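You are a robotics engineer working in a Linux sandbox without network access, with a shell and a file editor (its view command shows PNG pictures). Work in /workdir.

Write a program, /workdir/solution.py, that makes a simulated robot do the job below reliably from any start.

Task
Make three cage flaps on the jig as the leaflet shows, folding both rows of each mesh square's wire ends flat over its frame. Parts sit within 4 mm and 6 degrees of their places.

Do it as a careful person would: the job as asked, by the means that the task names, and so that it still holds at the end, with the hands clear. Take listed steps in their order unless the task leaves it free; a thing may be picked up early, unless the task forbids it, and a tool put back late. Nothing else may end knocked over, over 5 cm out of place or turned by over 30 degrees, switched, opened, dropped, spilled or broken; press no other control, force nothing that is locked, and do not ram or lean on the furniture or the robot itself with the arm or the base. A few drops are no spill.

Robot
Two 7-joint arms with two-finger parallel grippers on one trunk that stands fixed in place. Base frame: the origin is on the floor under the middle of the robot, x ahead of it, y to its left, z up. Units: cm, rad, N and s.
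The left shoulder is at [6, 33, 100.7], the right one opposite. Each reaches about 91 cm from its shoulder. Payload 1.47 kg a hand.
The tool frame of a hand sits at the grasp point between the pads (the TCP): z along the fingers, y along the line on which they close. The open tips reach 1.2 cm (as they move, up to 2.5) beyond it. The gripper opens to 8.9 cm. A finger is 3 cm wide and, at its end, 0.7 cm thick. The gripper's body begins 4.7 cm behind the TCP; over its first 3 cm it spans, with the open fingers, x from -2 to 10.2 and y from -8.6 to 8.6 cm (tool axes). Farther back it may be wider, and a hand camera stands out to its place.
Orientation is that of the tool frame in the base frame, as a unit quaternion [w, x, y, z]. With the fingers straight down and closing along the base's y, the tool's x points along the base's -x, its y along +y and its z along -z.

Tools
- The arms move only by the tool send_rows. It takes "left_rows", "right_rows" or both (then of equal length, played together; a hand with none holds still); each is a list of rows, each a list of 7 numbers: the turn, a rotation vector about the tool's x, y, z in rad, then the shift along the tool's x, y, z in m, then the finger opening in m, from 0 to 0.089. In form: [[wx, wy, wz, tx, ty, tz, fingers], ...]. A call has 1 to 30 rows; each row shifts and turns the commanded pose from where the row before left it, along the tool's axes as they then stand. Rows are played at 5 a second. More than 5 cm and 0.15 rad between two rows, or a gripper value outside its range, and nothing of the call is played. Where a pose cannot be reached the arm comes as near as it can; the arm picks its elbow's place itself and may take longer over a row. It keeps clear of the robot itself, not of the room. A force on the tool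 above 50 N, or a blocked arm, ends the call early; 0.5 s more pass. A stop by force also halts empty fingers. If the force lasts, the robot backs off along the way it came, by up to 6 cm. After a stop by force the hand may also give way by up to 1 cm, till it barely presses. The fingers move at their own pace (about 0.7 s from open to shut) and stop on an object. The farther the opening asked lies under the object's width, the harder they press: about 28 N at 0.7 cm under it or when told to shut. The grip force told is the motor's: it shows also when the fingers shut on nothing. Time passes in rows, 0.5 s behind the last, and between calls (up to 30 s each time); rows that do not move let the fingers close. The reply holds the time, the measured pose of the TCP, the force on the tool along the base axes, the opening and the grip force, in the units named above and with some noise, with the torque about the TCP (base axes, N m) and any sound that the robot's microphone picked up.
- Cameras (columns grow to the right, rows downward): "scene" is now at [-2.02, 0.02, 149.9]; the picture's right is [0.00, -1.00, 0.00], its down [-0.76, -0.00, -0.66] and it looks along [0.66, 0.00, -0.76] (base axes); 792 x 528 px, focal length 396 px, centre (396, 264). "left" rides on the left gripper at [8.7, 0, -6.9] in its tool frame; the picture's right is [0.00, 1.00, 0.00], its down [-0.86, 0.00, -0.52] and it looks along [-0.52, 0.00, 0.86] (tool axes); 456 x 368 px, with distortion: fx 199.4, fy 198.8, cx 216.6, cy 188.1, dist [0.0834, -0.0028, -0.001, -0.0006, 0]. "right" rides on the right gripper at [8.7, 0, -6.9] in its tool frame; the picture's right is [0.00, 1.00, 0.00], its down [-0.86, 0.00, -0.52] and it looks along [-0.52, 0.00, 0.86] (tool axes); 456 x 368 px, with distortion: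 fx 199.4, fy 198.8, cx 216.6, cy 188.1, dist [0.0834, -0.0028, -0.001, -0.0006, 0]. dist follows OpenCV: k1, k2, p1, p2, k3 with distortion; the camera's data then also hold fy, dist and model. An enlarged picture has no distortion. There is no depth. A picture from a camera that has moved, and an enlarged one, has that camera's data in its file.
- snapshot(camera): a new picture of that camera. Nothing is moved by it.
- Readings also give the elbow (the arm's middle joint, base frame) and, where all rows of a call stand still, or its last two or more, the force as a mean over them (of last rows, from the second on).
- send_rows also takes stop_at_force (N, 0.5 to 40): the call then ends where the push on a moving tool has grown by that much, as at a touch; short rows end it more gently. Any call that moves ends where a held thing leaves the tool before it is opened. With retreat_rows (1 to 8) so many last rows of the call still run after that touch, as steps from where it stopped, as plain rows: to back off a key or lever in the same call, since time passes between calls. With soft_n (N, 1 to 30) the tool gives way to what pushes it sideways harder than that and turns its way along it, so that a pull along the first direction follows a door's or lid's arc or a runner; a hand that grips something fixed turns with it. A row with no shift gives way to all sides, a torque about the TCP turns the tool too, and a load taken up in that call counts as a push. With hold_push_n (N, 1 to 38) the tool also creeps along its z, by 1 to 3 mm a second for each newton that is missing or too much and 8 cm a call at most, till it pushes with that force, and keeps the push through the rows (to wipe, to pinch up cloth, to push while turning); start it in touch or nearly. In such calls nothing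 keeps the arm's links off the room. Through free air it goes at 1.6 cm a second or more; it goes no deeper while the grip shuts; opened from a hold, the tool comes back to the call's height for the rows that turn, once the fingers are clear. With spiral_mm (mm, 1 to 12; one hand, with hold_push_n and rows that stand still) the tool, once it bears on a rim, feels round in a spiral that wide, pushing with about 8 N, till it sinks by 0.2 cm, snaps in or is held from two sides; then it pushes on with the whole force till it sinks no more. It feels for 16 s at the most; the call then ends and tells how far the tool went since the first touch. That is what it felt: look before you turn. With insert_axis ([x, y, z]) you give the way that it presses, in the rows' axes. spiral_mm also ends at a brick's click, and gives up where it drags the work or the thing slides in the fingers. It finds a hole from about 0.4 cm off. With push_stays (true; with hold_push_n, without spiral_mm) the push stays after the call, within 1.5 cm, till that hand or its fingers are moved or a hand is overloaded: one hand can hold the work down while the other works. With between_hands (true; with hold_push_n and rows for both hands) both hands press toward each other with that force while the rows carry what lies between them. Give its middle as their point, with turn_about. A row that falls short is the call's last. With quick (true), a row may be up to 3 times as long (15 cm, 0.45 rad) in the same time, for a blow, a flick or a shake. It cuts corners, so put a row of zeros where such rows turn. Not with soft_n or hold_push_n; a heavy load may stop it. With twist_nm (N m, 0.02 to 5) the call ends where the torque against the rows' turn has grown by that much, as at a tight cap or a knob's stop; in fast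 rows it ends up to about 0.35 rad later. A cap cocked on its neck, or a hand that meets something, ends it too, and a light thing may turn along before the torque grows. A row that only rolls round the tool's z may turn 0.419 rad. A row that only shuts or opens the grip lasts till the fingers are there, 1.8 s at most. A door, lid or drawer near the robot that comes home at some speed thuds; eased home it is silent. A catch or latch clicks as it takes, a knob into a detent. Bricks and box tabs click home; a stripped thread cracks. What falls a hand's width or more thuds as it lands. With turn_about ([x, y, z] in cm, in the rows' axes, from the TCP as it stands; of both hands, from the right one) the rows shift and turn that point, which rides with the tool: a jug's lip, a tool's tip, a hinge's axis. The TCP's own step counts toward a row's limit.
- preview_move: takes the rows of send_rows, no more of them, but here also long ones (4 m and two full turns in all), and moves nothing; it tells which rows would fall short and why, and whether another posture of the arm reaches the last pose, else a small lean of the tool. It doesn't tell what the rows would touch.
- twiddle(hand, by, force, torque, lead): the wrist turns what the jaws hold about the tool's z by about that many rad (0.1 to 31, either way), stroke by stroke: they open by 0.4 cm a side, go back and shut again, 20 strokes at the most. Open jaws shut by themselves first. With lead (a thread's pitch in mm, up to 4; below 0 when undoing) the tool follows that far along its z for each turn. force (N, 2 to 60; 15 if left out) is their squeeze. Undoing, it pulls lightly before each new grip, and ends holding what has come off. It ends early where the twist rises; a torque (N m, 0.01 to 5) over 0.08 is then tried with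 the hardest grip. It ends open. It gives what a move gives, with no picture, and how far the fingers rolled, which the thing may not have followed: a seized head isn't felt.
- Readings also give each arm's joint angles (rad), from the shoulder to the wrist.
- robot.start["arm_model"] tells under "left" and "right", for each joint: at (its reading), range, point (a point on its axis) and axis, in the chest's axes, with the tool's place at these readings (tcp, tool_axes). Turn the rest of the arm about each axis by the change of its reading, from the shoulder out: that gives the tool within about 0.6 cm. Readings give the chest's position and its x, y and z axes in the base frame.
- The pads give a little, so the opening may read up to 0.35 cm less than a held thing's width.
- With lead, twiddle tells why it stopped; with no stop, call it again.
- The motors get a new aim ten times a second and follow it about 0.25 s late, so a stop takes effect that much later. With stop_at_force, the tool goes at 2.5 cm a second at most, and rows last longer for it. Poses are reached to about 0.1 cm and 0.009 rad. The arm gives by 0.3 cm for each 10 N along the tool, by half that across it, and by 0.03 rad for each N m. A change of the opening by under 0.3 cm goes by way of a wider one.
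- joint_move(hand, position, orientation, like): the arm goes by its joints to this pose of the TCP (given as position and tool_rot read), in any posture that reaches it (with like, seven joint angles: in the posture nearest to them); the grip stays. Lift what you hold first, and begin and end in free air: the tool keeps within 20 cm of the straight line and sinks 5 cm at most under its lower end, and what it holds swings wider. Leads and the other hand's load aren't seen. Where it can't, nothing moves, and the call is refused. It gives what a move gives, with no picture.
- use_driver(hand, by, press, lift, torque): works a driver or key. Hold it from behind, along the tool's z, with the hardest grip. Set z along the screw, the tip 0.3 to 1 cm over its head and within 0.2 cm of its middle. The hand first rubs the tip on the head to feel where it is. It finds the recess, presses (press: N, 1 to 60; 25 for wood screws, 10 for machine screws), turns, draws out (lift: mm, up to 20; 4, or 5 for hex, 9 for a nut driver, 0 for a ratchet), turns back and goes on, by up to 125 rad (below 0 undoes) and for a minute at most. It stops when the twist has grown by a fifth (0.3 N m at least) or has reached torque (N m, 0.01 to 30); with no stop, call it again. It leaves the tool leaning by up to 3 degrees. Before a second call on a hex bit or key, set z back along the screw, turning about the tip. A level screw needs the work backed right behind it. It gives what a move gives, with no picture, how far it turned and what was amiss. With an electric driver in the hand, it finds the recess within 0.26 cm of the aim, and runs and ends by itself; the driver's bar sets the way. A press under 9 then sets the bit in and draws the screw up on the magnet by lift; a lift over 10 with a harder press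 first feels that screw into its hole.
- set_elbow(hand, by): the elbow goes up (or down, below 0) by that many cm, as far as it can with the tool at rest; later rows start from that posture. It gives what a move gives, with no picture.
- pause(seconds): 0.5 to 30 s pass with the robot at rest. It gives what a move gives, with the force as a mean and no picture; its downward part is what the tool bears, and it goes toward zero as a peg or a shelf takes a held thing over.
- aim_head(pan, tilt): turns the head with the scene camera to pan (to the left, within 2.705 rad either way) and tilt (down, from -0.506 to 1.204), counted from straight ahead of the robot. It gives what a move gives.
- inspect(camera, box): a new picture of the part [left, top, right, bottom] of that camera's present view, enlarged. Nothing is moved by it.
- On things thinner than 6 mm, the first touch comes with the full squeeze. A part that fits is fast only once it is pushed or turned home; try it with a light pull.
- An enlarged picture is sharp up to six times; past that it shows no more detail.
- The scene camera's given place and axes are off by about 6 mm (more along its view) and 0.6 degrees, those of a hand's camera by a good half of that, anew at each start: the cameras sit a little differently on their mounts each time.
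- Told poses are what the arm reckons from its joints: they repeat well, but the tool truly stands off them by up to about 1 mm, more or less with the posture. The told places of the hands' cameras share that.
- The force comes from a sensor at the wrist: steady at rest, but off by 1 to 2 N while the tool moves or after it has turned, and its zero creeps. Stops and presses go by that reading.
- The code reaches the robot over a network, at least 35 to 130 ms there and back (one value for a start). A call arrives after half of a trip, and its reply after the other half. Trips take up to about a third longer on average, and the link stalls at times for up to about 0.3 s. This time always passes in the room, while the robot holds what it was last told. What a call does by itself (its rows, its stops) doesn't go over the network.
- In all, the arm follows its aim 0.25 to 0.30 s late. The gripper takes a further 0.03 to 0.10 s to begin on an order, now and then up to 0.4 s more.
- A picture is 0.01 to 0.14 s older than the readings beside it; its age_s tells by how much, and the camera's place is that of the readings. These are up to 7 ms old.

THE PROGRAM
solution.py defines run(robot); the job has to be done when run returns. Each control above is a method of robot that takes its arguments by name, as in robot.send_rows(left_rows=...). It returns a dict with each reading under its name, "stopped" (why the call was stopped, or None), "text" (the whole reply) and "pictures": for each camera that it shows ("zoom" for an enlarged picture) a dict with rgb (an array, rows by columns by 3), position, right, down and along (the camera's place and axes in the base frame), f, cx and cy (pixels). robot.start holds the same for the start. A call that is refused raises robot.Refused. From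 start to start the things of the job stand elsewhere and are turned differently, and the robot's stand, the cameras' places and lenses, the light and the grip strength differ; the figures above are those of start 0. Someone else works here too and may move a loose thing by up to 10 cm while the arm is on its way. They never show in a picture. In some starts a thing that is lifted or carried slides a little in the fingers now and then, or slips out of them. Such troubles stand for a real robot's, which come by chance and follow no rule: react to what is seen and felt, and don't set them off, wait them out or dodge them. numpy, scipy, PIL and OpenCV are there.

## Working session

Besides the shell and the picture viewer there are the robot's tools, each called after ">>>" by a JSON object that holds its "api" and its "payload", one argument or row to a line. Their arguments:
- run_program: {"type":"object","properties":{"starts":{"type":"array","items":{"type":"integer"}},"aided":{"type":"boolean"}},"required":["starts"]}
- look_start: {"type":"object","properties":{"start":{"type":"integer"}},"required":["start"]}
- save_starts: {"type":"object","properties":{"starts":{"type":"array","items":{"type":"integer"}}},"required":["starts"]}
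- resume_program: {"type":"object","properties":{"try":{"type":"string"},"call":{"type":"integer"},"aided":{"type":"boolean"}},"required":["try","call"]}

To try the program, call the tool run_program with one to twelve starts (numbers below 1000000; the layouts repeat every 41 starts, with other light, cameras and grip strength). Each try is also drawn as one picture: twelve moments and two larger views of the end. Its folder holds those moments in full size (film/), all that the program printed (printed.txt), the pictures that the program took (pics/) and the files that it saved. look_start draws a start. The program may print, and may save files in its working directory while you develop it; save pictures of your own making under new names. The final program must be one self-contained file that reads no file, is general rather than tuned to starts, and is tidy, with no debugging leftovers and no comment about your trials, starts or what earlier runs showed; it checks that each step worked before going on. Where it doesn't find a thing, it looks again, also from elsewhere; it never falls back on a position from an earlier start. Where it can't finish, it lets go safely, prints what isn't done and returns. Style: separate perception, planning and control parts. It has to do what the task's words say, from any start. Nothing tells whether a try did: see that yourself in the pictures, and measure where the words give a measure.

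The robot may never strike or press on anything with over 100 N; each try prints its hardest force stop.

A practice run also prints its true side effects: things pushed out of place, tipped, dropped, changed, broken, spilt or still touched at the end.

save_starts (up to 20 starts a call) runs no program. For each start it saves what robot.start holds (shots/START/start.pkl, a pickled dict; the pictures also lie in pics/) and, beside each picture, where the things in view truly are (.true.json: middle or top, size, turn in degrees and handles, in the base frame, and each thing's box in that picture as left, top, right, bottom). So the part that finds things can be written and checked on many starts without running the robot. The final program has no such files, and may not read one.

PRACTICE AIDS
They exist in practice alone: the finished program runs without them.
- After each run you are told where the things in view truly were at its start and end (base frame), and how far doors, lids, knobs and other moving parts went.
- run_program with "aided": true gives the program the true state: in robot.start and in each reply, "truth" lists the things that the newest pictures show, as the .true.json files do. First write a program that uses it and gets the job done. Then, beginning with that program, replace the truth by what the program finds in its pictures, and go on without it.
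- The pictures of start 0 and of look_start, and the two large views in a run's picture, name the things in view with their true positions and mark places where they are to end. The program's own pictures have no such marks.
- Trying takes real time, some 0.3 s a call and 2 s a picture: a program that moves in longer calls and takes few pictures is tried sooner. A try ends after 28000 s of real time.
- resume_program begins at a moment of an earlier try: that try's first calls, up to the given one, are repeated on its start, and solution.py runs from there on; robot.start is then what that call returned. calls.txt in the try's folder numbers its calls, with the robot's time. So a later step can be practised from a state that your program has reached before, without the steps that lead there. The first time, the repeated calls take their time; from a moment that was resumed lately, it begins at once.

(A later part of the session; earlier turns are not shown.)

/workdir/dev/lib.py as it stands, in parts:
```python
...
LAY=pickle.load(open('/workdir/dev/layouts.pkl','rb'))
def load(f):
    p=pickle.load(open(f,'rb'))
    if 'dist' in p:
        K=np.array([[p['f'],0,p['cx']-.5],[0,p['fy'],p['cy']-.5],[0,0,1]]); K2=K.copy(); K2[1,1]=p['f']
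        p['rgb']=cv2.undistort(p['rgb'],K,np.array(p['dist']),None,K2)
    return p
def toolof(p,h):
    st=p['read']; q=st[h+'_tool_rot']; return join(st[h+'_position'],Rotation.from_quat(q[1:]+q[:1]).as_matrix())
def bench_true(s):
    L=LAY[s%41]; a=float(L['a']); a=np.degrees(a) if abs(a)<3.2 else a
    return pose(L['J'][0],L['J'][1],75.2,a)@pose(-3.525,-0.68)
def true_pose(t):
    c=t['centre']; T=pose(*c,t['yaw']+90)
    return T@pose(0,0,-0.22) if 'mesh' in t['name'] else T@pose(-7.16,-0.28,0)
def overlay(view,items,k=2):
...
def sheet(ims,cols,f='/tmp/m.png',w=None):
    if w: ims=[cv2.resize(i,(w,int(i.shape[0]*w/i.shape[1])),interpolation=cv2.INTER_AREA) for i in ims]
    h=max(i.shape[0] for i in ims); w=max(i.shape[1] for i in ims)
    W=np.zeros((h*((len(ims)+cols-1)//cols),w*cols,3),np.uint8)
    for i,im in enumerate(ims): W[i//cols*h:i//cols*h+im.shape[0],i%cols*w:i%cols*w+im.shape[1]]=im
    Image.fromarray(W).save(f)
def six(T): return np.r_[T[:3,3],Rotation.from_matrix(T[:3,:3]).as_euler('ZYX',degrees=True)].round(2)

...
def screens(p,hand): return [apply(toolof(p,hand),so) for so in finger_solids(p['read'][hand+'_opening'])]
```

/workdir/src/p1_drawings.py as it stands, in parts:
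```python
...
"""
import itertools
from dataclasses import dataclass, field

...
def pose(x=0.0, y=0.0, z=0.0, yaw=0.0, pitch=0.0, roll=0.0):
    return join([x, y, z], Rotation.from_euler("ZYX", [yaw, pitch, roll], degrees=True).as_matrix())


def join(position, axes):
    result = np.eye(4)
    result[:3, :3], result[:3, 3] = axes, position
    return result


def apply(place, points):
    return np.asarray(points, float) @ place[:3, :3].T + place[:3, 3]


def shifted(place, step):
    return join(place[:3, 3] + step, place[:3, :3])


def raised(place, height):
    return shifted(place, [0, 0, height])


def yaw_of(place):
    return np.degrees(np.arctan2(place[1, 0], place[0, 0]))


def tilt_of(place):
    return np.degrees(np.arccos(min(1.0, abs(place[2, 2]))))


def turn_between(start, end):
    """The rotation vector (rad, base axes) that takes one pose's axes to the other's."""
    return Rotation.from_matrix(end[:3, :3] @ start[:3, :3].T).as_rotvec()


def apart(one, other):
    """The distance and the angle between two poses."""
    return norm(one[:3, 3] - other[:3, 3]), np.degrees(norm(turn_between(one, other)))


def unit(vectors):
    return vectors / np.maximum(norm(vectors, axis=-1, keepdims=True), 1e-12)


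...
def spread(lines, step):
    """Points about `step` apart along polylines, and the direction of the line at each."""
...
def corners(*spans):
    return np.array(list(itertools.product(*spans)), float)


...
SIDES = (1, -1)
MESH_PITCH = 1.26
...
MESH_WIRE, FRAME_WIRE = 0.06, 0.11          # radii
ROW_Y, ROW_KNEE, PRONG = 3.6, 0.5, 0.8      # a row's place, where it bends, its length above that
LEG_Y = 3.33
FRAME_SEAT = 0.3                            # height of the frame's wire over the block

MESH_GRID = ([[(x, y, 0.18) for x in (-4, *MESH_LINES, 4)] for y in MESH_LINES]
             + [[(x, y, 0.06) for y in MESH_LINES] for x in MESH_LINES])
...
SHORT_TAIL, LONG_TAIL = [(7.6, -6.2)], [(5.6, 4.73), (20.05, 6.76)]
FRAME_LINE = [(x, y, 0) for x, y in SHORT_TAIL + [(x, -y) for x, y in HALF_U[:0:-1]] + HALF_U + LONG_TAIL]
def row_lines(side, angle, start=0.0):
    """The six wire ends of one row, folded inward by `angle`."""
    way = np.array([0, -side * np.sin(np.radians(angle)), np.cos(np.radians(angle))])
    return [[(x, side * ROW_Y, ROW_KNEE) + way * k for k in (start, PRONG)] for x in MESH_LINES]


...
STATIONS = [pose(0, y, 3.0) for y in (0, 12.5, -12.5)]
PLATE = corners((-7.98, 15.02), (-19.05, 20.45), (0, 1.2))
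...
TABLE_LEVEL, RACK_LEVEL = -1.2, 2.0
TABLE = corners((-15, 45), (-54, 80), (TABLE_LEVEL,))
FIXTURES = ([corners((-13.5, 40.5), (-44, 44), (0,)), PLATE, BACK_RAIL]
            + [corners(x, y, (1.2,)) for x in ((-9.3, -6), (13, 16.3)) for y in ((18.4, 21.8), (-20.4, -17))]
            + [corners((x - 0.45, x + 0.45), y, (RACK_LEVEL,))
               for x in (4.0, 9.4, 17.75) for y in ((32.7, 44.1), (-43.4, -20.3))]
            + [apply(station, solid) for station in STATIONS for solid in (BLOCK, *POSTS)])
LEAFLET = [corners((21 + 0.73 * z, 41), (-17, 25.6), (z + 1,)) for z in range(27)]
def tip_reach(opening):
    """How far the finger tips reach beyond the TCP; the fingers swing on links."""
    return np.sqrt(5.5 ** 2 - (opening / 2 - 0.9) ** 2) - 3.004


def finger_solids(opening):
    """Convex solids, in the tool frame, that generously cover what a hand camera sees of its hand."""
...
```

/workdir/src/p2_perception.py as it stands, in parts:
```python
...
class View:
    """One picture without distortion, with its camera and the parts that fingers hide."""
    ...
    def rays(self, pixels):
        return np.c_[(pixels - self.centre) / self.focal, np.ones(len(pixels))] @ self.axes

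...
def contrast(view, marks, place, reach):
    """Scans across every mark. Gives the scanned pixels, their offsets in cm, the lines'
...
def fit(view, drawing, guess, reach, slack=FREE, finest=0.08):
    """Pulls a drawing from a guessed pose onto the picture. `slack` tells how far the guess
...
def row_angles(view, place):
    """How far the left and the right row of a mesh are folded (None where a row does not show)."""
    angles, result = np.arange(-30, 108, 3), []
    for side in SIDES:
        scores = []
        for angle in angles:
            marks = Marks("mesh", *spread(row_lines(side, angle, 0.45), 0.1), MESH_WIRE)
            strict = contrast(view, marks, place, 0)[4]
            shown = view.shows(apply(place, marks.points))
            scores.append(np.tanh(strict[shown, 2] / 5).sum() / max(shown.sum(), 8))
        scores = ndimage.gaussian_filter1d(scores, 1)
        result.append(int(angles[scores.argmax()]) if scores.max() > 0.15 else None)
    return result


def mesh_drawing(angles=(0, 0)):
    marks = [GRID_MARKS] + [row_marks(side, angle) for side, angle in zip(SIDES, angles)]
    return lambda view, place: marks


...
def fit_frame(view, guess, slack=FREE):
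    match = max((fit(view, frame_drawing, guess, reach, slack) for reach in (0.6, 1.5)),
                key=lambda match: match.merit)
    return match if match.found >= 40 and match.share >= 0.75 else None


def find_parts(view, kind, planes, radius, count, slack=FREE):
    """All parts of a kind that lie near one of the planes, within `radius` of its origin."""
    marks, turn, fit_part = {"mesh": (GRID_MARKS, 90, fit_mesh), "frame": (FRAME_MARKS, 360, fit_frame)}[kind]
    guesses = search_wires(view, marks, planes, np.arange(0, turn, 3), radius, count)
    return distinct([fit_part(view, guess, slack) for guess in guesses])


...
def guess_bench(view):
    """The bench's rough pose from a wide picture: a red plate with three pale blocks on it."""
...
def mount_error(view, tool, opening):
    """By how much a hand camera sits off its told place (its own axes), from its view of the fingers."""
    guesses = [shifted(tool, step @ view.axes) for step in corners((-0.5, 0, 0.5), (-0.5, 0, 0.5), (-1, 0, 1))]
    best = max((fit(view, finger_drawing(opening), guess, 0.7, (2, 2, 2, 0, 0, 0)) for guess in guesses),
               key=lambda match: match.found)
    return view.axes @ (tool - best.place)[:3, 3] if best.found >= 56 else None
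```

```bash
cd /workdir; cat > /tmp/t6.py <<'E'
exec(open('/workdir/dev/lib.py').read())
p=load('/workdir/runs/011_start4/fb.pkl'); e=mount_error(View(p),toolof(p,'left'),8.87); print(e)
T0=bench_true(4)@STATIONS[1]; ims=[]
for f in '005_start4/m2 006_start4/f5 006_start4/k6.6 006_start4/p1 007_start4/p1 008_start4/p1 009_start4/k 009_start4/p1_-0.1 009_start4/p-1_-0.4 009_start4/end 013_start4/f4'.split():
    p=load(f'/workdir/runs/{f}.pkl'); v=View(p,e,screens(p,'left'))
    s=fit(v,station_drawing,T0,.6,(2,2,2,.3,.3,3)); g=fit(v,grid_drawing,s.place,.5); fr=fit_frame(v,raised(s.place,.3))
    tr=[t['now'] for t in sorted(p['truth'],key=lambda t:-t['centre'][1]) if 'now' in t and abs(t['centre'][1]-12.5)<6 and t['centre'][0]<67]
    a=row_angles(v,g.place)
    print(f[:3],six(inv(T0)@s.place)[:4],round(s.share,2),'M',six(inv(s.place)@g.place),round(g.share,2),a,tr,'F',fr and (six(inv(s.place)@fr.place).tolist(),round(fr.share,2)))
    if f[-3:] in('4/k','end','/f4'): ims.append(overlay(v,[(mesh_drawing([x or 0 for x in a]),g.place),(frame_drawing,fr.place)]))
sheet(ims,3,w=660)
E
python3 /tmp/t6.py
```

```text
[ 0.018 -0.005 -0.052]
005 [ 0.01 -0.   -0.05  0.19] 0.93 M [-0.03 -0.09 -0.07  0.03  0.15  0.01] 0.98 [0, 3] [-0.0, -0.0] F None
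006 [-0.02  0.01 -0.05  0.18] 0.91 M [ 0.01 -0.1  -0.04 -0.01  0.09  0.06] 0.98 [0, 3] [0.0, -0.0] F ([0.06, -0.14, 0.28, -0.14, -0.01, 0.09], 0.99)
006 [ 0.01  0.02 -0.07  0.23] 0.75 M [ 0.01 -0.1   0.13 -0.08  0.22 -0.08] 0.95 [21, 21] [18.2, 18.3] F ([0.03, -0.14, 0.46, -0.17, -0.14, 0.06], 0.99)
006 [-0.    0.03 -0.05  0.2 ] 0.93 M [ 0.03  0.09 -0.06 -0.08  0.11  0.04] 0.96 [63, 42] [63.9, 40.1] F ([0.02, 0.14, 0.29, -1.19, -0.05, -0.05], 0.94)
007 [ 0.05  0.01 -0.06  0.16] 0.88 M [-0.02 -0.11 -0.04  0.03  0.11  0.02] 0.97 [45, 39] [43.0, 36.7] F ([0.04, -0.17, 0.29, -0.17, -0.02, 0.08], 0.93)
008 [ 0.05  0.06 -0.06  0.17] 0.91 M [ 0.03 -0.09 -0.05  0.21  0.03  0.19] 0.96 [63, 81] [62.7, 80.8] F ([0.14, -0.03, 0.29, 0.17, -0.06, 0.0], 0.94)
009 [ 0.    0.02 -0.08  0.12] 0.82 M [ 0.01  0.1  -0.05  0.04 -0.06 -0.17] 0.96 [60, 48] [56.4, 47.6] F ([0.07, 0.18, 0.3, -0.67, -0.13, -0.24], 0.91)
009 [ 0.03  0.05 -0.07  0.14] 0.98 M [ 0.05 -0.06 -0.04 -0.84  0.18 -0.27] 0.96 [None, 48] [83.2, 47.6] F ([0.08, 0.02, 0.32, -0.6, -0.03, -0.04], 1.0)
009 [ 0.02 -0.02 -0.05  0.29] 1.0 M [-0.11  0.1  -0.04  0.05  0.13  0.08] 0.93 [None, 87] [102.7, 85.1] F None
009 [ 0.02  0.01 -0.04  0.17] 0.94 M [-0.04  0.09 -0.07 -0.02  0.13  0.17] 0.94 [None, 90] [102.7, 90.3] F ([0.02, 0.19, 0.29, 0.17, -0.11, -0.06], 0.96)
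013 [ 0.    0.02 -0.08  0.17] 0.8 M [-0.1  -0.09 -0.03  0.26 -0.03  0.04] 0.96 [3, 3] [-0.0, -0.0] F ([-0.02, -0.01, 0.3, 0.11, -0.12, -0.07], 0.98)
```

View /tmp/m.png

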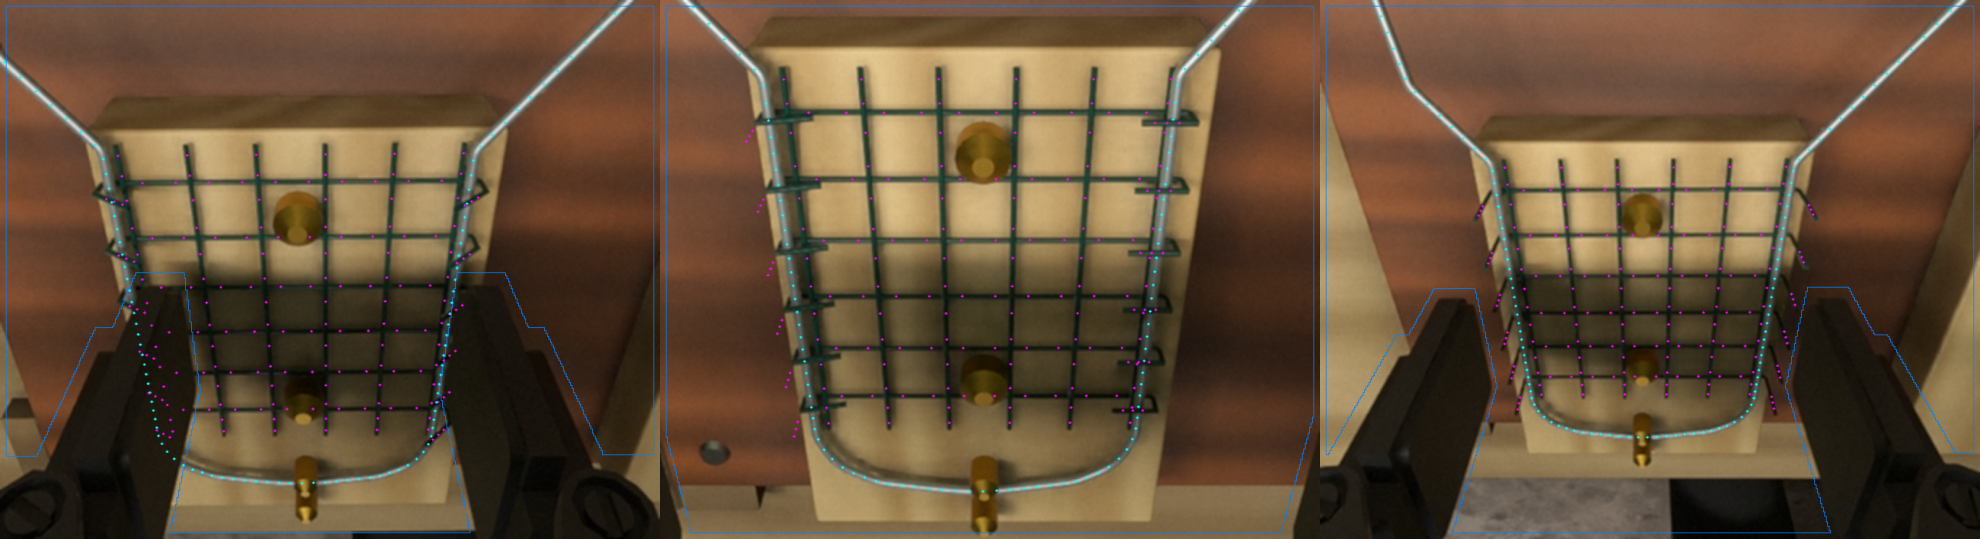

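```bash
cd /workdir; python3 - <<'E'
s=open('src/p1_drawings.py').read()
s=s.replace("(x, y, 0.18)","(x, y, 0.13)").replace("import itertools\n","import functools\nimport itertools\n")
open('src/p1_drawings.py','w').write(s)
s=open('src/p2_perception.py').read()
s=s.replace('''            strict = contrast(view, marks, place, 0)[4]
''','''            smooth = contrast(view, marks, place, 0)[3]
''').replace("np.tanh(strict[shown, 2] / 5)","np.tanh(smooth[shown, 2] / 1.5)")
open('src/p2_perception.py','w').write(s)
E
cat > src/p3_planning.py <<'E'


# ======================================================================================
# Planning: which hand takes which part where, and how it holds it
# ======================================================================================

SHOULDERS = {"left": np.array([6, 33, 100.7]), "right": np.array([6, -33, 100.7])}
WRIST_BACK, WRIST_ASIDE = 24.7, 7.6         # where the wrist's centre is, from the TCP
LEAST_STRETCH, EASY_STRETCH, MOST_STRETCH = 16, 59, 63.8
CARRY_LEVEL, TRAVEL_LEVEL = 5.6, 11         # over the board: a carried part, the TCP on long moves


@dataclass(eq=False)
class Part:
    kind: str
    place: np.ndarray
    failed: list = field(default_factory=list)      # grasps that did not work on it

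    def wires(self):
        rows = [line for side in SIDES for line in row_lines(side, 0)]
        return apply(self.place, spread(MESH_GRID + rows if self.kind == "mesh" else [FRAME_LINE], 0.1)[0])


@dataclass(eq=False)
class Station:
    place: np.ndarray
    parts: dict = field(default_factory=dict)       # what is seated on it, by kind
    folded: bool = False


@dataclass(eq=False)
class Grasp:
    """Where the tool is, in the part's frame, as it shuts (`taken`) and afterwards (`held`)."""
    taken: np.ndarray
    held: np.ndarray
    width: float
    gape: float
    squeeze: float
    cost: float


@dataclass(eq=False)
class Transfer:
    part: Part
    station: Station
    hand: str
    grasp: Grasp
    seat: np.ndarray        # the part's pose on the station
    cost: float


def hand_pose(x, y, z, yaw=0.0, lean=0.0):
    """Fingers down and the camera toward `yaw`; `lean` swings the finger tips that way."""
    return pose(x, y, z, yaw, -lean, 180)


def grasps_at(spot, width, play, leans, rolls, cost):
    """Grasps with the lowest edge of the finger tips at `spot`, shutting along its y."""
    for flip, lean, roll in itertools.product((0, 180), leans, rolls):
        tool = hand_pose(0, 0, 1.5 * abs(np.sin(np.radians(lean))), flip, lean) @ pose(z=-tip_reach(width))
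        yield Grasp(spot @ pose(z=abs(roll) / 50, roll=roll) @ tool, spot @ tool, width, width + play,
                    max(0.0, width - 0.47), cost + abs(lean) / 25 + abs(roll) / 8)


def mesh_grasps():
    """Across both rows, else pinching one row. Such a pinch may roll outward: the mesh tips up."""
    leans = (0, 10, 20, 30, -10, -20)
    for x in (0, -MESH_PITCH, MESH_PITCH, -2 * MESH_PITCH, 2 * MESH_PITCH):
        yield from grasps_at(pose(x, 0, 0.15), 7.35, 0.95, leans, [0], x * x / 4)
        for side in SIDES:
            yield from grasps_at(pose(x, side * ROW_Y, 0.4), 0.1, 1.2, leans,
                                 -side * np.array([0, 8, 16]), 1.5 + x * x / 4)


def frame_grasps():
    """Across both legs, else pinching the long tail or a leg."""
    leans = (0, 10, 20, 30, 38, 45, -10)
    root, end = np.array(LONG_TAIL)
    way = unit(end - root)
    for depth, cost in ((0.45, 0), (0.2, 2.5)):
        for x in (-2.2, -1.4, -0.7, -0.25, 0.8, 2.0):
            yield from grasps_at(pose(x, 0, -depth), 6.88, 1.1, leans, [0], cost + abs(x) / 4)
            for side in SIDES:
                yield from grasps_at(pose(x, side * LEG_Y, -depth), 0.22, 1.3, leans[:3], [0], cost + 7 - side)
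        for along in (1.7, 3.5):
            spot = pose(*(root + along * way), -depth, np.degrees(np.arctan2(way[1], way[0])))
            yield from grasps_at(spot, 0.22, 1.3, leans[:4], [0], cost + 5 + along / 4)


GRASPS = {"mesh": list(mesh_grasps()), "frame": list(frame_grasps())}
SEATS = {"mesh": [pose(), pose(yaw=180)], "frame": [pose(z=FRAME_SEAT)]}


def posture(hand, tool):
    """The arm's stretch from shoulder to wrist, its heading, and the wrist's roll from straight."""
    line = apply(tool, [0, 0, -WRIST_BACK]) - SHOULDERS[hand]
    x, y, z = line @ tool[:3, :3]
    return np.hypot(np.hypot(x, y) - WRIST_ASIDE, z), *np.degrees(np.arctan2([line[1], y], [line[0], x]))


def strain(hand, tool):
    """A cost for holding the tool there; infinite out of reach."""
    stretch, _, roll = posture(hand, tool)
    if not LEAST_STRETCH < stretch < MOST_STRETCH or abs(roll) > 125:
        return np.inf
    return 0.25 * max(0, stretch - EASY_STRETCH) + (roll / 120) ** 2


def within_reach(hand, tool):
    """The pose, drawn toward the shoulder as far as needed."""
    while posture(hand, tool)[0] > MOST_STRETCH:
        tool = shifted(tool, 0.2 * unit(SHOULDERS[hand] - apply(tool, [0, 0, -WRIST_BACK])))
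    return tool


@functools.cache
def hand_points(opening):
    """Points on the lower surface of the hand, in the tool frame."""
    tip, pad = tip_reach(opening), opening / 2
    width = np.linspace(-1.5, 1.5, 13)
    half = np.r_[corners(width, pad + np.linspace(0, 0.7, 4), [tip]),
                 corners(width, [pad + 1.0, pad + 1.3], [tip - 0.6]),
                 corners((-1.5, 1.5), pad + np.linspace(0, 0.7, 3), tip - np.arange(0.3, 3, 0.4)),
                 corners(width[::3], [pad + 1.3, pad + 2.2], [tip - 4.0]),
                 corners((-2, 0, 2), np.linspace(0, 8.6, 12), [-4.7]),
                 corners(np.linspace(2, 11, 12), (0, 1.2, 2.4), [-4.9]),
                 corners((-5.5, 5.5), (0, 3, 6), (-9, -15, -22))]
    return np.r_[half, half * [1, -1, 1]]


class Terrain:
    """A height map of the bench with parts on it, to tell how much room the hand has."""
    CELL, CORNER, SHAPE = 0.1, np.array([-30, -70]), (750, 1500)

    def __init__(self, bench, parts=()):
        self.to_bench = inv(bench)
        heights = np.full(self.SHAPE, TABLE_LEVEL, np.float32)
        heights[:, :self.cells(TABLE)[1].min()] = 99            # a wall stands at the table's end
        for solid in FIXTURES + LEAFLET:
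            area = tuple(slice(span.min(), span.max() + 1) for span in self.cells(solid))
            heights[area] = np.maximum(heights[area], solid[:, 2].max())
        for part in parts:
            points = apply(self.to_bench, part.wires())
            np.maximum.at(heights, self.cells(points), points[:, 2] + 0.11)
        self.tight, self.roomy = (cv2.dilate(heights, cv2.getStructuringElement(cv2.MORPH_ELLIPSE, (n, n)))
                                  for n in (5, 11))

    def cells(self, points):
        index = np.rint((points[:, :2] - self.CORNER) / self.CELL).astype(int)
        return tuple(np.clip(index, 0, np.subtract(self.SHAPE, 1)).T)

    def gap(self, points, roomy=False):
        """How far the lowest of the points is over what lies under it."""
        points = apply(self.to_bench, points)
        return (points[:, 2] - (self.roomy if roomy else self.tight)[self.cells(points)]).min()

    def room(self, tool, *openings, roomy=False):
        return min(self.gap(apply(tool, hand_points(opening)), roomy) for opening in openings)


def plan_transfers(part, stations, terrain, hands=tuple(SHOULDERS)):
    """The best transfer of a part to each of the stations that it can be brought to."""
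    best = {}
    for grasp in GRASPS[part.kind]:
        tool = part.place @ grasp.taken
        able = {hand: max(strain(hand, tool), strain(hand, raised(tool, 2))) for hand in hands}
        if min(able.values()) == np.inf or terrain.room(tool, grasp.gape, grasp.width) < -0.25:
            continue
        cramped = terrain.room(tool, grasp.gape, grasp.width, roomy=True) < -0.25
        doubt = sum(abs(grasp.width - other.width) < 1 and apart(grasp.taken, other.taken)[0] < 3
                    for other in part.failed) + part.failed.count(grasp)
        for hand, station, seat in itertools.product(hands, stations, SEATS[part.kind]):
            cost = grasp.cost + 1.2 * cramped + doubt + able[hand] + strain(
                hand, raised(station.place @ seat @ grasp.held, 3))
            if cost < (best[station].cost if station in best else np.inf):
                best[station] = Transfer(part, station, hand, grasp, seat, cost)
    return best


def choose_transfer(options, stations, bench):
    """Pairs parts with stations at the least total cost and gives the transfer to make first:
    a part that lies on the jig, else the one for the middle station."""
    slots = list(stations) + [None] * len(options)
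    pairings = [[plans[station] for plans, station in zip(options, order) if station in plans]
                for order in itertools.permutations(slots, len(options))]
    chosen = min(pairings, key=lambda pairing: sum(transfer.cost - 100 for transfer in pairing))
    return min(chosen, key=lambda t: (not lies_on_jig(t.part, bench), stations.index(t.station)), default=None)


def lies_on_jig(part, bench):
    x, y, _ = apply(inv(bench), part.place[:3, 3])
    return abs(y) < 21 and -11 < x < 15


def viewpoint(hand, target, distance, terrain):
    """A free pose from which the hand's camera looks down on a point."""
    way = target - SHOULDERS[hand]
    tool = hand_pose(*target, np.degrees(np.arctan2(way[1], way[0])), 25)
    tool = within_reach(hand, raised(shifted(tool, -5 * unit(way * [1, 1, 0])), distance - 10))
    while terrain.room(tool, 8.9, roomy=True) < 3 and posture(hand, tool)[0] > LEAST_STRETCH + 2:
        tool = shifted(tool, -unit(way * [1, 1, 0]))
    return tool
E
cat > src/p4_control.py <<'E'


# ======================================================================================
# Control: cameras and arms
# ======================================================================================

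WIDE_OPEN = 8.9


class Mishap(Exception):
    """A step went otherwise than planned; the job can go on after a new look."""


class Camera:
    """Takes enlarged pictures around given points."""

    def __init__(self, robot, name):
        self.robot, self.name = robot, name
        self.data = robot.snapshot(camera=name)["pictures"][name]
        self.place = join(self.data["position"], np.transpose([self.data[k] for k in ("right", "down", "along")]))
        self.size = np.array(self.data["rgb"].shape[1::-1])

    def picture(self, points=None, place=None):
        low, high = np.zeros(2), self.size
        if points is not None:
            seen = apply(inv(self.place if place is None else place), points)
            pixels = seen[:, :2] / np.maximum(seen[:, 2:], 1) * self.data["f"] + [self.data["cx"], self.data["cy"]]
            half = self.size * np.clip((np.ptp(pixels, axis=0) / self.size).max(), 1 / 6, 1) / 2
            middle = np.clip((pixels.min(0) + pixels.max(0)) / 2, half, self.size - half)
            low, high = middle - half, middle + half
        return self.robot.inspect(camera=self.name, box=np.r_[low, high].round().tolist())["pictures"]["zoom"]


class Arm:
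    """One arm. `aim` is its commanded pose, `tool` its measured one."""

    def __init__(self, robot, hand):
        self.robot, self.hand = robot, hand
        self.read(robot.pause(seconds=0.5))
        self.aim, self.asked = self.tool, min(self.opening, WIDE_OPEN)
        self.camera = Camera(robot, hand)
        self.mount = inv(self.tool) @ self.camera.place
        self.mount_error = None
        self.loaded = False

    def read(self, reply):
        w, *xyz = reply[self.hand + "_tool_rot"]
        self.tool = join(reply[self.hand + "_position"], Rotation.from_quat([*xyz, w]).as_matrix())
        self.opening = reply[self.hand + "_opening"]
        self.force = np.array(reply[self.hand + "_ft_force"])
        return reply["stopped"]

    def look(self, points):
        picture = self.camera.picture(points, self.tool @ self.mount)
        return View(picture, self.mount_error, [apply(self.tool, solid) for solid in finger_solids(self.opening)])

    def calibrate(self):
        """Finds how the camera sits on its mount; the fingers must be over something light."""
        self.grip(6.0)
        picture = self.camera.picture(corners((-2.5, 3), (-5, 5), (-0.5, 3)), self.mount)
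        self.mount_error = mount_error(View(picture), self.tool, self.opening)

    def swing(self, goal):
        """Goes by the joints, and ends with the elbow up and the wrist unwound."""
        _, heading, roll = np.radians(posture(self.hand, goal)) * (-1 if self.hand == "left" else 1)
        x, y, z, w = Rotation.from_matrix(goal[:3, :3]).as_quat().tolist()
        stopped = self.read(self.robot.joint_move(
            hand=self.hand, position=goal[:3, 3].tolist(), orientation=[w, x, y, z],
            like=[float(heading), 0.5, 0.0, 1.4, 0.0, 1.2, float(-roll)]))
        self.aim = self.tool if stopped else goal
        if stopped:
            raise Mishap(stopped)

    def play(self, steps, **options):
        """Sends (pose, opening) steps as one call. Gives why it was stopped, or None."""
        rows, start = [], self.aim
        for goal, opening in steps:
            change = inv(self.aim) @ goal
            rows.append(np.r_[Rotation.from_matrix(change[:3, :3]).as_rotvec(),
                              change[:3, 3] / 100, min(opening / 100, 0.089)].tolist())
            self.aim, self.asked = goal, opening
        stopped = self.read(self.robot.send_rows(**{self.hand + "_rows": rows}, **options))
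        if stopped:
            self.aim = self.tool
        return stopped

    def move(self, goal, pace=3.0, touch=None):
        """Goes straight, `pace` cm a row. With `touch` (N) it ends at a contact and says so."""
        for _ in range(4):
            start, way, turn = self.aim, (goal - self.aim)[:3, 3], turn_between(self.aim, goal)
            count = int(np.clip(np.ceil(max(norm(way) / pace, norm(turn) / 0.12)), 1, 29))
            shares = np.arange(1, count + 1) / count
            if norm(way) / count > 0.5:         # a short last row brings the arm closer to its goal
                shares = np.r_[shares * (1 - 0.25 / norm(way)), 1]
            steps = [(join(start[:3, 3] + k * way, Rotation.from_rotvec(k * turn).as_matrix() @ start[:3, :3]),
                      self.asked) for k in shares]
            stopped = self.play(steps, **({"stop_at_force": touch} if touch else {}))
            if not stopped:
                return False
            if "held thing" not in stopped and touch:
                return True
            if "held thing" not in stopped or self.loaded:
                break
        raise Mishap(stopped)

    def settle(self, goal, pace=2.0):
        """Goes to a pose in free air and makes sure that the tool is there."""
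        self.move(goal, pace)
        for _ in range(2):
            distance, angle = apart(self.tool, goal)
            if distance < 0.13 and angle < 0.7:
                return
            self.aim = self.tool
            self.play([(raised(goal, 0.3), self.asked), (goal, self.asked)])
        if apart(self.tool, goal)[0] > 0.35:
            raise Mishap("the arm falls short of its goal")

    def grip(self, opening):
        for _ in range(2):
            if not self.play([(self.aim, opening)] * 2):
                return

    def holds(self, width):
        return -min(0.35, 0.6 * width) < self.opening - width < 0.35
E
cat > src/p5_job.py <<'E'


# ======================================================================================
# The job
# ======================================================================================

FLAT = 84           # a row folded this far lies flat on the frame
EXTENT = {"mesh": corners((-4.5, 4.5), (-4.5, 4.5), (0, 1)), "frame": corners((-6.5, 8), (-6, 6), (0,))}
AREAS = [(4, 38), (4, -36), (3, 0)]         # the middles of the bench's left, right and centre


class GiveUp(Exception):
    """The job cannot be finished."""


class Job:
    def __init__(self, robot):
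        self.robot = robot
        self.arms = {hand: Arm(robot, hand) for hand in SHOULDERS}
        self.bench, self.stations, self.loose = None, [], []

    # ---- getting about ---------------------------------------------------------------

    def terrain(self, without=None):
        seated = [part for station in self.stations for part in station.parts.values()]
        return Terrain(self.bench, [part for part in self.loose + seated if part is not without])

    def at_least(self, place, level):
        return raised(place, max(0.0, self.bench[2, 3] + level - place[2, 3]))

    def rise(self, arm):
        if self.bench is not None and arm.aim[2, 3] < self.bench[2, 3] + TRAVEL_LEVEL - 1:
            arm.move(within_reach(arm.hand, self.at_least(arm.aim, TRAVEL_LEVEL)))

    def park(self, *arms):
        """Takes hands out of each other's way and out of the head camera's sight of the bench."""
        for arm in arms:
            rest = hand_pose(*(SHOULDERS[arm.hand] + [26, 0, 17]))
            if apart(arm.aim, rest)[0] > 1:
                self.rise(arm)
                arm.swing(rest)

    def bring(self, hand, goal):
        """Brings an empty hand to a pose in free air, by way of the travel level."""
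        arm = self.arms[hand]
        self.park(*(other for other in self.arms.values() if other is not arm))
        distance, angle = apart(arm.aim, goal)
        if distance > 3 or angle > 10:
            self.rise(arm)
            arm.swing(within_reach(hand, self.at_least(goal, TRAVEL_LEVEL)))
        if apart(arm.aim, goal)[0] > 0.01:
            arm.move(goal)
        return arm

    def nearest_hand(self, place):
        return min(SHOULDERS, key=lambda hand: norm(SHOULDERS[hand] - place[:3, 3]))

    # ---- finding things --------------------------------------------------------------

    def find_bench(self):
        """The head camera and the bench as it sees it; the head turns if the jig is not in view."""
        self.park(*self.arms.values())
        for pan in (None, 0.0, -0.7, 0.7, -1.3, 1.3):
            if pan is not None:
                self.robot.aim_head(pan=pan, tilt=0.85)
            head = Camera(self.robot, "scene")
            guess = guess_bench(View(head.picture()))
            if guess is not None:
                view = View(head.picture(apply(guess, 1.25 * PLATE)))
                match = fit(view, jig_drawing, guess, 1.2, (4, 4, 4, 0, 0, 4), 0.18)
                if match.found > 130:
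                    return head, match.place
        raise GiveUp("the jig was not found")

    def set_up(self):
        """Finds the bench, and measures it closely with each hand that can work on it."""
        self.bench = self.find_bench()[1]
        seen = []
        for drawn in STATIONS[1:]:
            station = Station(self.bench @ drawn)
            self.ready(self.nearest_hand(station.place))
            self.measure(station, 6.0, 2.5)
            seen.append(station.place)
            self.bench = station.place @ inv(drawn)
        across = (seen[0] - seen[1])[:3, 3]
        self.bench = pose(*(seen[0] + seen[1])[:3, 3] / 2,
                          np.degrees(np.arctan2(-across[0], across[1]))) @ inv(STATIONS[0])
        self.stations = [Station(self.bench @ drawn) for drawn in STATIONS]

    def ready(self, hand):
        """Calibrates a hand's camera over the light board, once."""
        arm = self.arms[hand]
        spots = [self.bench @ hand_pose(x, y, 11, 0, 25) for x in (-4, 0, -7) for y in (29, -29)]
        for spot in sorted(spots, key=lambda spot: strain(hand, spot) > 1):
            if arm.mount_error is not None:
                return
            self.bring(hand, within_reach(hand, spot)).calibrate()
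        raise GiveUp(f"the {hand} camera does not show its fingers")

    def watch(self, arm, station, reach=0.6):
        """Looks at a station from where the hand is, and corrects the station's pose."""
        margin = max(1.0, reach)
        view = arm.look(apply(station.place, corners((-7 - margin, 5.5 + margin), (-4 - margin, 4 + margin), (0, 2))))
        match = max((fit(view, station_drawing, station.place, span, (2, 2, 2, 0.3, 0.3, 3))
                     for span in (reach, 1.5)), key=lambda match: match.found)
        if match.found < 50 or match.share < 0.5:
            raise Mishap("the jig's block does not show")
        station.place = match.place
        return view

    def measure(self, station, height=4.5, reach=0.6):
        """Looks at a station with an open, empty hand over it."""
        hand = self.nearest_hand(station.place)
        arm = self.bring(hand, within_reach(hand, station.place @ hand_pose(-1, 0, height)))
        if arm.asked < WIDE_OPEN:
            arm.grip(WIDE_OPEN)
        return self.watch(arm, station, reach)

    def is_new(self, kind, place, but=None):
        known = self.loose + [part for station in self.stations for part in station.parts.values()]
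        return all(apart(place, part.place)[0] > 2 for part in known if part.kind == kind and part is not but)

    def missing(self, kind):
        return (sum(kind not in station.parts for station in self.stations)
                - sum(part.kind == kind for part in self.loose))

    def survey(self):
        """Lists the loose parts anew from the head camera."""
        head, seen_bench = self.find_bench()
        self.loose = []
        for x, y in AREAS:
            wanted = [kind for kind in SEATS if self.missing(kind) > 0]
            if wanted:
                view = View(head.picture(apply(seen_bench, corners((x - 22, x + 22), (y - 21, y + 21), [0]))))
            for kind in wanted:
                plane = seen_bench @ pose(x, y, 0 if kind == "mesh" else RACK_LEVEL + FRAME_WIRE)
                for match in find_parts(view, kind, [plane], 28, 5, (3, 3, 0, 0, 0, 20)):
                    place = self.bench @ inv(seen_bench) @ match.place
                    if self.is_new(kind, place):
                        self.loose.append(Part(kind, place))

    def sweep(self, kind, target, hand=None, but=None):
        """Searches around a point with a hand camera for parts that may lie at any height or slant."""
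        hand = hand or self.nearest_hand(pose(*target))
        self.ready(hand)
        centre = pose(*target[:2], self.bench[2, 3] + 1.5, yaw_of(self.bench))
        arm = self.bring(hand, viewpoint(hand, centre[:3, 3], 27, self.terrain()))
        arm.grip(WIDE_OPEN)
        view = arm.look(apply(centre, corners((-15, 15), (-15, 15), [0])))
        slants = [pose()] + [pose(yaw=a) @ pose(pitch=22) @ pose(yaw=-a) for a in range(0, 360, 60)]
        planes = [raised(centre, z) @ slant for z in (-2, 0, 2) for slant in slants]
        return [match.place for match in find_parts(view, kind, planes, 15, 6)
                if self.is_new(kind, match.place, but)]

    def seek(self, kind):
        """Looks everywhere for parts whose places are not known."""
        self.survey()
        for x, y in itertools.product((-3, 13), (30, -30, 10, -10, 48, -42)):
            if self.missing(kind) > 0:
                self.loose += [Part(kind, place) for place in self.sweep(kind, apply(self.bench, [x, y, 0]))]

    def find_again(self, part, hand):
        """Looks for a part near its last place, and forgets it if it is not there."""
        places = self.sweep(part.kind, part.place[:3, 3], hand, part)
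        if places:
            part.place = min(places, key=lambda place: apart(place, part.place)[0])
        else:
            self.loose.remove(part)

    def spot(self, arm, part, view=None):
        """Corrects the pose of a part that should be near its known place. Says if it is."""
        view = view or arm.look(apply(part.place, 1.3 * EXTENT[part.kind]))
        match = (fit_mesh if part.kind == "mesh" else fit_frame)(view, part.place)
        if match is None:
            planes = [raised(part.place, z) for z in (-2, -1, 0, 1)]
            match = next(iter(find_parts(view, part.kind, planes, 4, 2)), None)
        if match is None or not self.is_new(part.kind, match.place, part):
            return False
        ways = [match.place @ inv(SEATS[part.kind][0]) @ seat for seat in SEATS[part.kind]]
        part.place = min(ways, key=lambda place: apart(place, part.place)[1])
        return True

    # ---- laying parts ----------------------------------------------------------------

    def next_transfer(self, kind):
        free = [station for station in self.stations if kind not in station.parts]
        options = [plan_transfers(part, free, self.terrain(part)) for part in self.loose if part.kind == kind]
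        return choose_transfer(options, free, self.bench)

    def lay_next(self, kind):
        if self.missing(kind) > 0:
            self.seek(kind)
        plan = self.next_transfer(kind)
        if plan is None:
            raise GiveUp(f"no {kind} can be reached")
        self.ready(plan.hand)
        arm, part = self.arms[plan.hand], plan.part
        try:
            plan = self.line_up(arm, plan)
            self.pick(arm, plan)
            self.lay(arm, plan)
        except Mishap:
            self.let_go(arm)
            self.find_again(part, arm.hand)
            raise

    def line_up(self, arm, plan):
        """Comes down over the part in stages, looking and planning anew at each."""
        part = plan.part
        self.bring(arm.hand, within_reach(arm.hand, self.at_least(raised(part.place @ plan.grasp.taken, 5), 8.5)))
        if arm.asked < WIDE_OPEN:
            arm.grip(WIDE_OPEN)
        for _ in range(4):
            if not self.spot(arm, part):
                raise Mishap(f"the {part.kind} is no longer where it was")
            goal = raised(part.place @ plan.grasp.taken, 2)
            distance, angle = apart(arm.tool, goal)
            if distance < 0.4 and angle < 3:
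                return plan
            plan = plan_transfers(part, [plan.station], self.terrain(part), [arm.hand]).get(plan.station)
            if plan is None:
                raise Mishap(f"this hand cannot take the {part.kind} where it lies")
            goal = raised(part.place @ plan.grasp.taken, 2)
            if norm((goal - arm.aim)[:2, 3]) > 1.5 or apart(goal, arm.aim)[1] > 12:
                self.bring(arm.hand, within_reach(arm.hand, self.at_least(goal, 8.5)))
            arm.asked = plan.grasp.gape
            arm.settle(goal)
        raise Mishap(f"the hand does not come to rest over the {part.kind}")

    def pick(self, arm, plan):
        part, grasp = plan.part, plan.grasp
        goal = part.place @ grasp.taken
        part.failed.append(grasp)
        if arm.move(goal, 0.3, touch=4) and apart(arm.tool, goal)[0] > 0.3:
            raise Mishap(f"the fingers met something beside the {part.kind}")
        arm.grip(grasp.squeeze)
        if not arm.holds(grasp.width):
            raise Mishap(f"the fingers missed the {part.kind}")
        part.failed.pop()
        arm.loaded = True

    def carry(self, arm, part, in_hand, goal, pace=2.0, touch=None):
        """Moves a held part to a pose, keeping track of where it was last."""
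        try:
            return arm.move(within_reach(arm.hand, goal @ inv(in_hand)), pace, touch)
        finally:
            part.place = arm.tool @ in_hand

    def lay(self, arm, plan):
        part, station, grasp = plan.part, plan.station, plan.grasp
        in_hand = inv(grasp.held)
        part.place = arm.tool @ in_hand
        if self.carry(arm, part, in_hand, raised(part.place, 1.5), 0.5, touch=6):
            raise Mishap(f"the {part.kind} is caught on something")
        level = self.bench[2, 3] + CARRY_LEVEL
        self.carry(arm, part, in_hand, raised(part.place, max(0.5, level - part.wires()[:, 2].min())))
        if not (arm.holds(grasp.width) and self.spot(arm, part)):
            raise Mishap(f"the {part.kind} is not in the hand")
        in_hand = inv(arm.tool) @ part.place
        over = self.at_least(station.place @ plan.seat, CARRY_LEVEL)
        beyond = (inv(station.place) @ part.place)[0, 3]
        if part.kind == "frame" and beyond > 2:             # draws the long tail clear of the leaflet
            self.carry(arm, part, in_hand, shifted(part.place, -beyond * station.place[:3, 0]))
        self.carry(arm, part, in_hand, over)

        terrain = self.terrain(part)
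        for attempt in range(5):
            view = self.watch(arm, station)
            if not (arm.holds(grasp.width) and self.spot(arm, part, view)):
                raise Mishap(f"the {part.kind} is not in the hand")
            in_hand = inv(arm.tool) @ part.place
            seat = station.place @ plan.seat
            lowest = max(0.05, -terrain.room(seat @ inv(in_hand), grasp.width) + 0.05)
            goal = raised(seat, max(lowest, 1.15))
            misses = apply(part.place, EXTENT[part.kind] * 0.6) - apply(goal, EXTENT[part.kind] * 0.6)
            if norm(misses * [1, 1, 0.5], axis=1).max() < 0.1 + 0.03 * attempt:
                break
            arm.aim = arm.tool
            if attempt:
                self.carry(arm, part, in_hand, raised(goal, 0.3))
            self.carry(arm, part, in_hand, goal, 0.6)
        if lowest < 1.15:
            self.carry(arm, part, in_hand, raised(seat, lowest), 0.15, touch=2.5)
        arm.loaded = False
        arm.grip(grasp.width + 0.7)
        arm.move(within_reach(arm.hand, raised(arm.aim, 2.2)), 1.0)
        if not (self.spot(arm, part, self.watch(arm, station)) and is_seated(part, station)):
            raise Mishap(f"the {part.kind} did not drop into its place")
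        self.loose.remove(part)
        station.parts[part.kind] = part

    def let_go(self, arm):
        """Sets down whatever the hand may hold, and lifts the hand clear."""
        was_loaded, arm.loaded = arm.loaded, False
        if was_loaded and arm.opening > arm.asked + 0.04:
            arm.move(raised(arm.aim, -12), 0.4, touch=3)
        if arm.opening > arm.asked + 0.04 or not was_loaded:
            arm.grip(min(WIDE_OPEN, arm.opening + 0.6))
        self.rise(arm)

    # ---- folding ---------------------------------------------------------------------

    def check(self, station):
        """Looks that both parts still sit on a station, and gives the angles of the two rows."""
        view = self.measure(station)
        mesh, frame = station.parts["mesh"], station.parts["frame"]
        grid = fit(view, grid_drawing, station.place, 0.5)
        wire = fit_frame(view, raised(station.place, FRAME_SEAT))
        for part, match in ((mesh, grid), (frame, wire)):
            if match is not None and match.share > 0.6:
                part.place = match.place
                if is_seated(part, station):
                    continue
            self.loose.append(station.parts.pop(part.kind))
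            raise Mishap(f"a {part.kind} has come off its place")
        angles = row_angles(view, mesh.place)
        if None in angles:
            raise Mishap("a row of wire ends does not show")
        return angles

    def fold(self, station):
        arm = self.arms[self.nearest_hand(station.place)]
        self.ready(arm.hand)
        angles = self.check(station)
        for attempt in range(6):
            if min(angles) >= FLAT:
                station.folded = True
                return
            mesh = station.parts["mesh"].place
            base = pose(*mesh[:2, 3], station.place[2, 3], yaw_of(station.place))
            if min(angles) < 35:
                self.bend_rows(arm, base)
            else:
                for side, angle in zip(SIDES, angles):
                    if angle < FLAT:
                        self.press_row(arm, base, side, angle, 14 + 2 * attempt)
            angles = self.check(station)
        raise Mishap("a row of wire ends does not lie flat")

    def bend_rows(self, arm, base):
        """Pinches both rows near their tips, which bends them about half way."""
        tool = base @ hand_pose(0, 0, 1.05 + tip_reach(7.35))
        arm.asked = 8.1
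        arm.settle(tool, 1.0)
        arm.play([(arm.aim, opening) for opening in (7.0, 6.6, 6.2, 5.8, 5.4)])
        arm.move(raised(tool, 1.2))

    def press_row(self, arm, base, side, angle, force):
        """Presses a half bent row flat with the shut finger tips, following it inward."""
        inward = PRONG * (1 - np.sin(np.radians(angle)))
        top = ROW_KNEE + PRONG * np.cos(np.radians(angle)) + MESH_WIRE + tip_reach(0)
        start = base @ hand_pose(0, side * (2.95 + inward), top + 0.1)
        over = base @ hand_pose(0, side * (2.95 + inward), 1.9 + tip_reach(0))
        arm.move(over)
        if arm.asked:
            arm.grip(0)
        arm.settle(start)
        arm.play([(shifted(arm.aim, -side * inward * k * base[:3, 1]), 0) for k in (0, 0, 0.3, 0.6, 1, 1, 1, 1, 1, 1)],
                 hold_push_n=force)
        arm.move(raised(arm.aim, 2.0), 1.0)
        arm.aim = arm.tool

    # ---- the whole -------------------------------------------------------------------

    def step(self):
        """Does the next thing in the leaflet's order. Says if there was one."""
        if not self.stations:
            self.set_up()
        for kind in SEATS:
            if any(kind not in station.parts for station in self.stations):
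                self.lay_next(kind)
                return True
        for station in sorted(self.stations, key=lambda station: station.place[1, 3]):
            if not station.folded:
                self.fold(station)
                return True
        return False

    def work(self):
        for _ in range(20):
            try:
                while self.step():
                    pass
                return
            except (Mishap, self.robot.Refused) as trouble:
                print("Trying again:", trouble)
        raise GiveUp("too many steps failed")


def is_seated(part, station):
    return any(norm(off[:2, 3]) < 0.35 and abs(off[2, 3]) < 0.2 and tilt_of(off) < 2.5 and abs(yaw_of(off)) < 4
               for off in (inv(station.place @ seat) @ part.place for seat in SEATS[part.kind]))


def run(robot):
    job = Job(robot)
    try:
        job.work()
        print("Three flaps are made.")
    except GiveUp as reason:
        print("Not finished:", reason)
    job.park(*job.arms.values())
E
cat > dev/hooks.py <<'E'


# ---------------- dev hooks (not part of the final file) ----------------
import pickle, time, sys
np.set_printoptions(precision=2, suppress=True, linewidth=200)
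_LOG=open('log.txt','w'); _S={'n':0,'truth':None,'clock':0,'call':0}
def L(*a): print(f"[{_S['call']} {_S['clock']:.0f}]",*a,file=_LOG,flush=True)
def six(T): return np.r_[T[:3,3],Rotation.from_matrix(T[:3,:3]).as_euler('ZYX',degrees=True)].round(2).tolist()
def _near(P,rad=9):
    o=[]
    for t in _S['truth'] or []:
        c=np.array(t['centre'])
        if 'frame' in t['name']: c=apply(pose(*c,t['yaw']+90),[-7.16,-.28,0]).round(2)
        if norm(c[:2]-P[:2])<rad and t['name'][-4:] in('uare','rame','ends'):
            o.append(f"row{t['now']}" if 'now' in t else f"{t['name'].split()[-1]}{c.tolist()}{t['yaw']+90},{t['tilt']}")
    return ' '.join(o)
class _Robot:
    def __init__(s,r): s.r=r; s.Refused=r.Refused; s.start=r.start
    def __getattr__(s,k):
        f=getattr(s.r,k)
        def g(**kw):
            _S['call']+=1
            try: r=f(**kw)
            except s.Refused as e: L('REFUSED',k,kw if k!='send_rows' else '',e); raise
            _S['clock']=r.get('clock',_S['clock'])
            if r.get('truth'): _S['truth']=r['truth']
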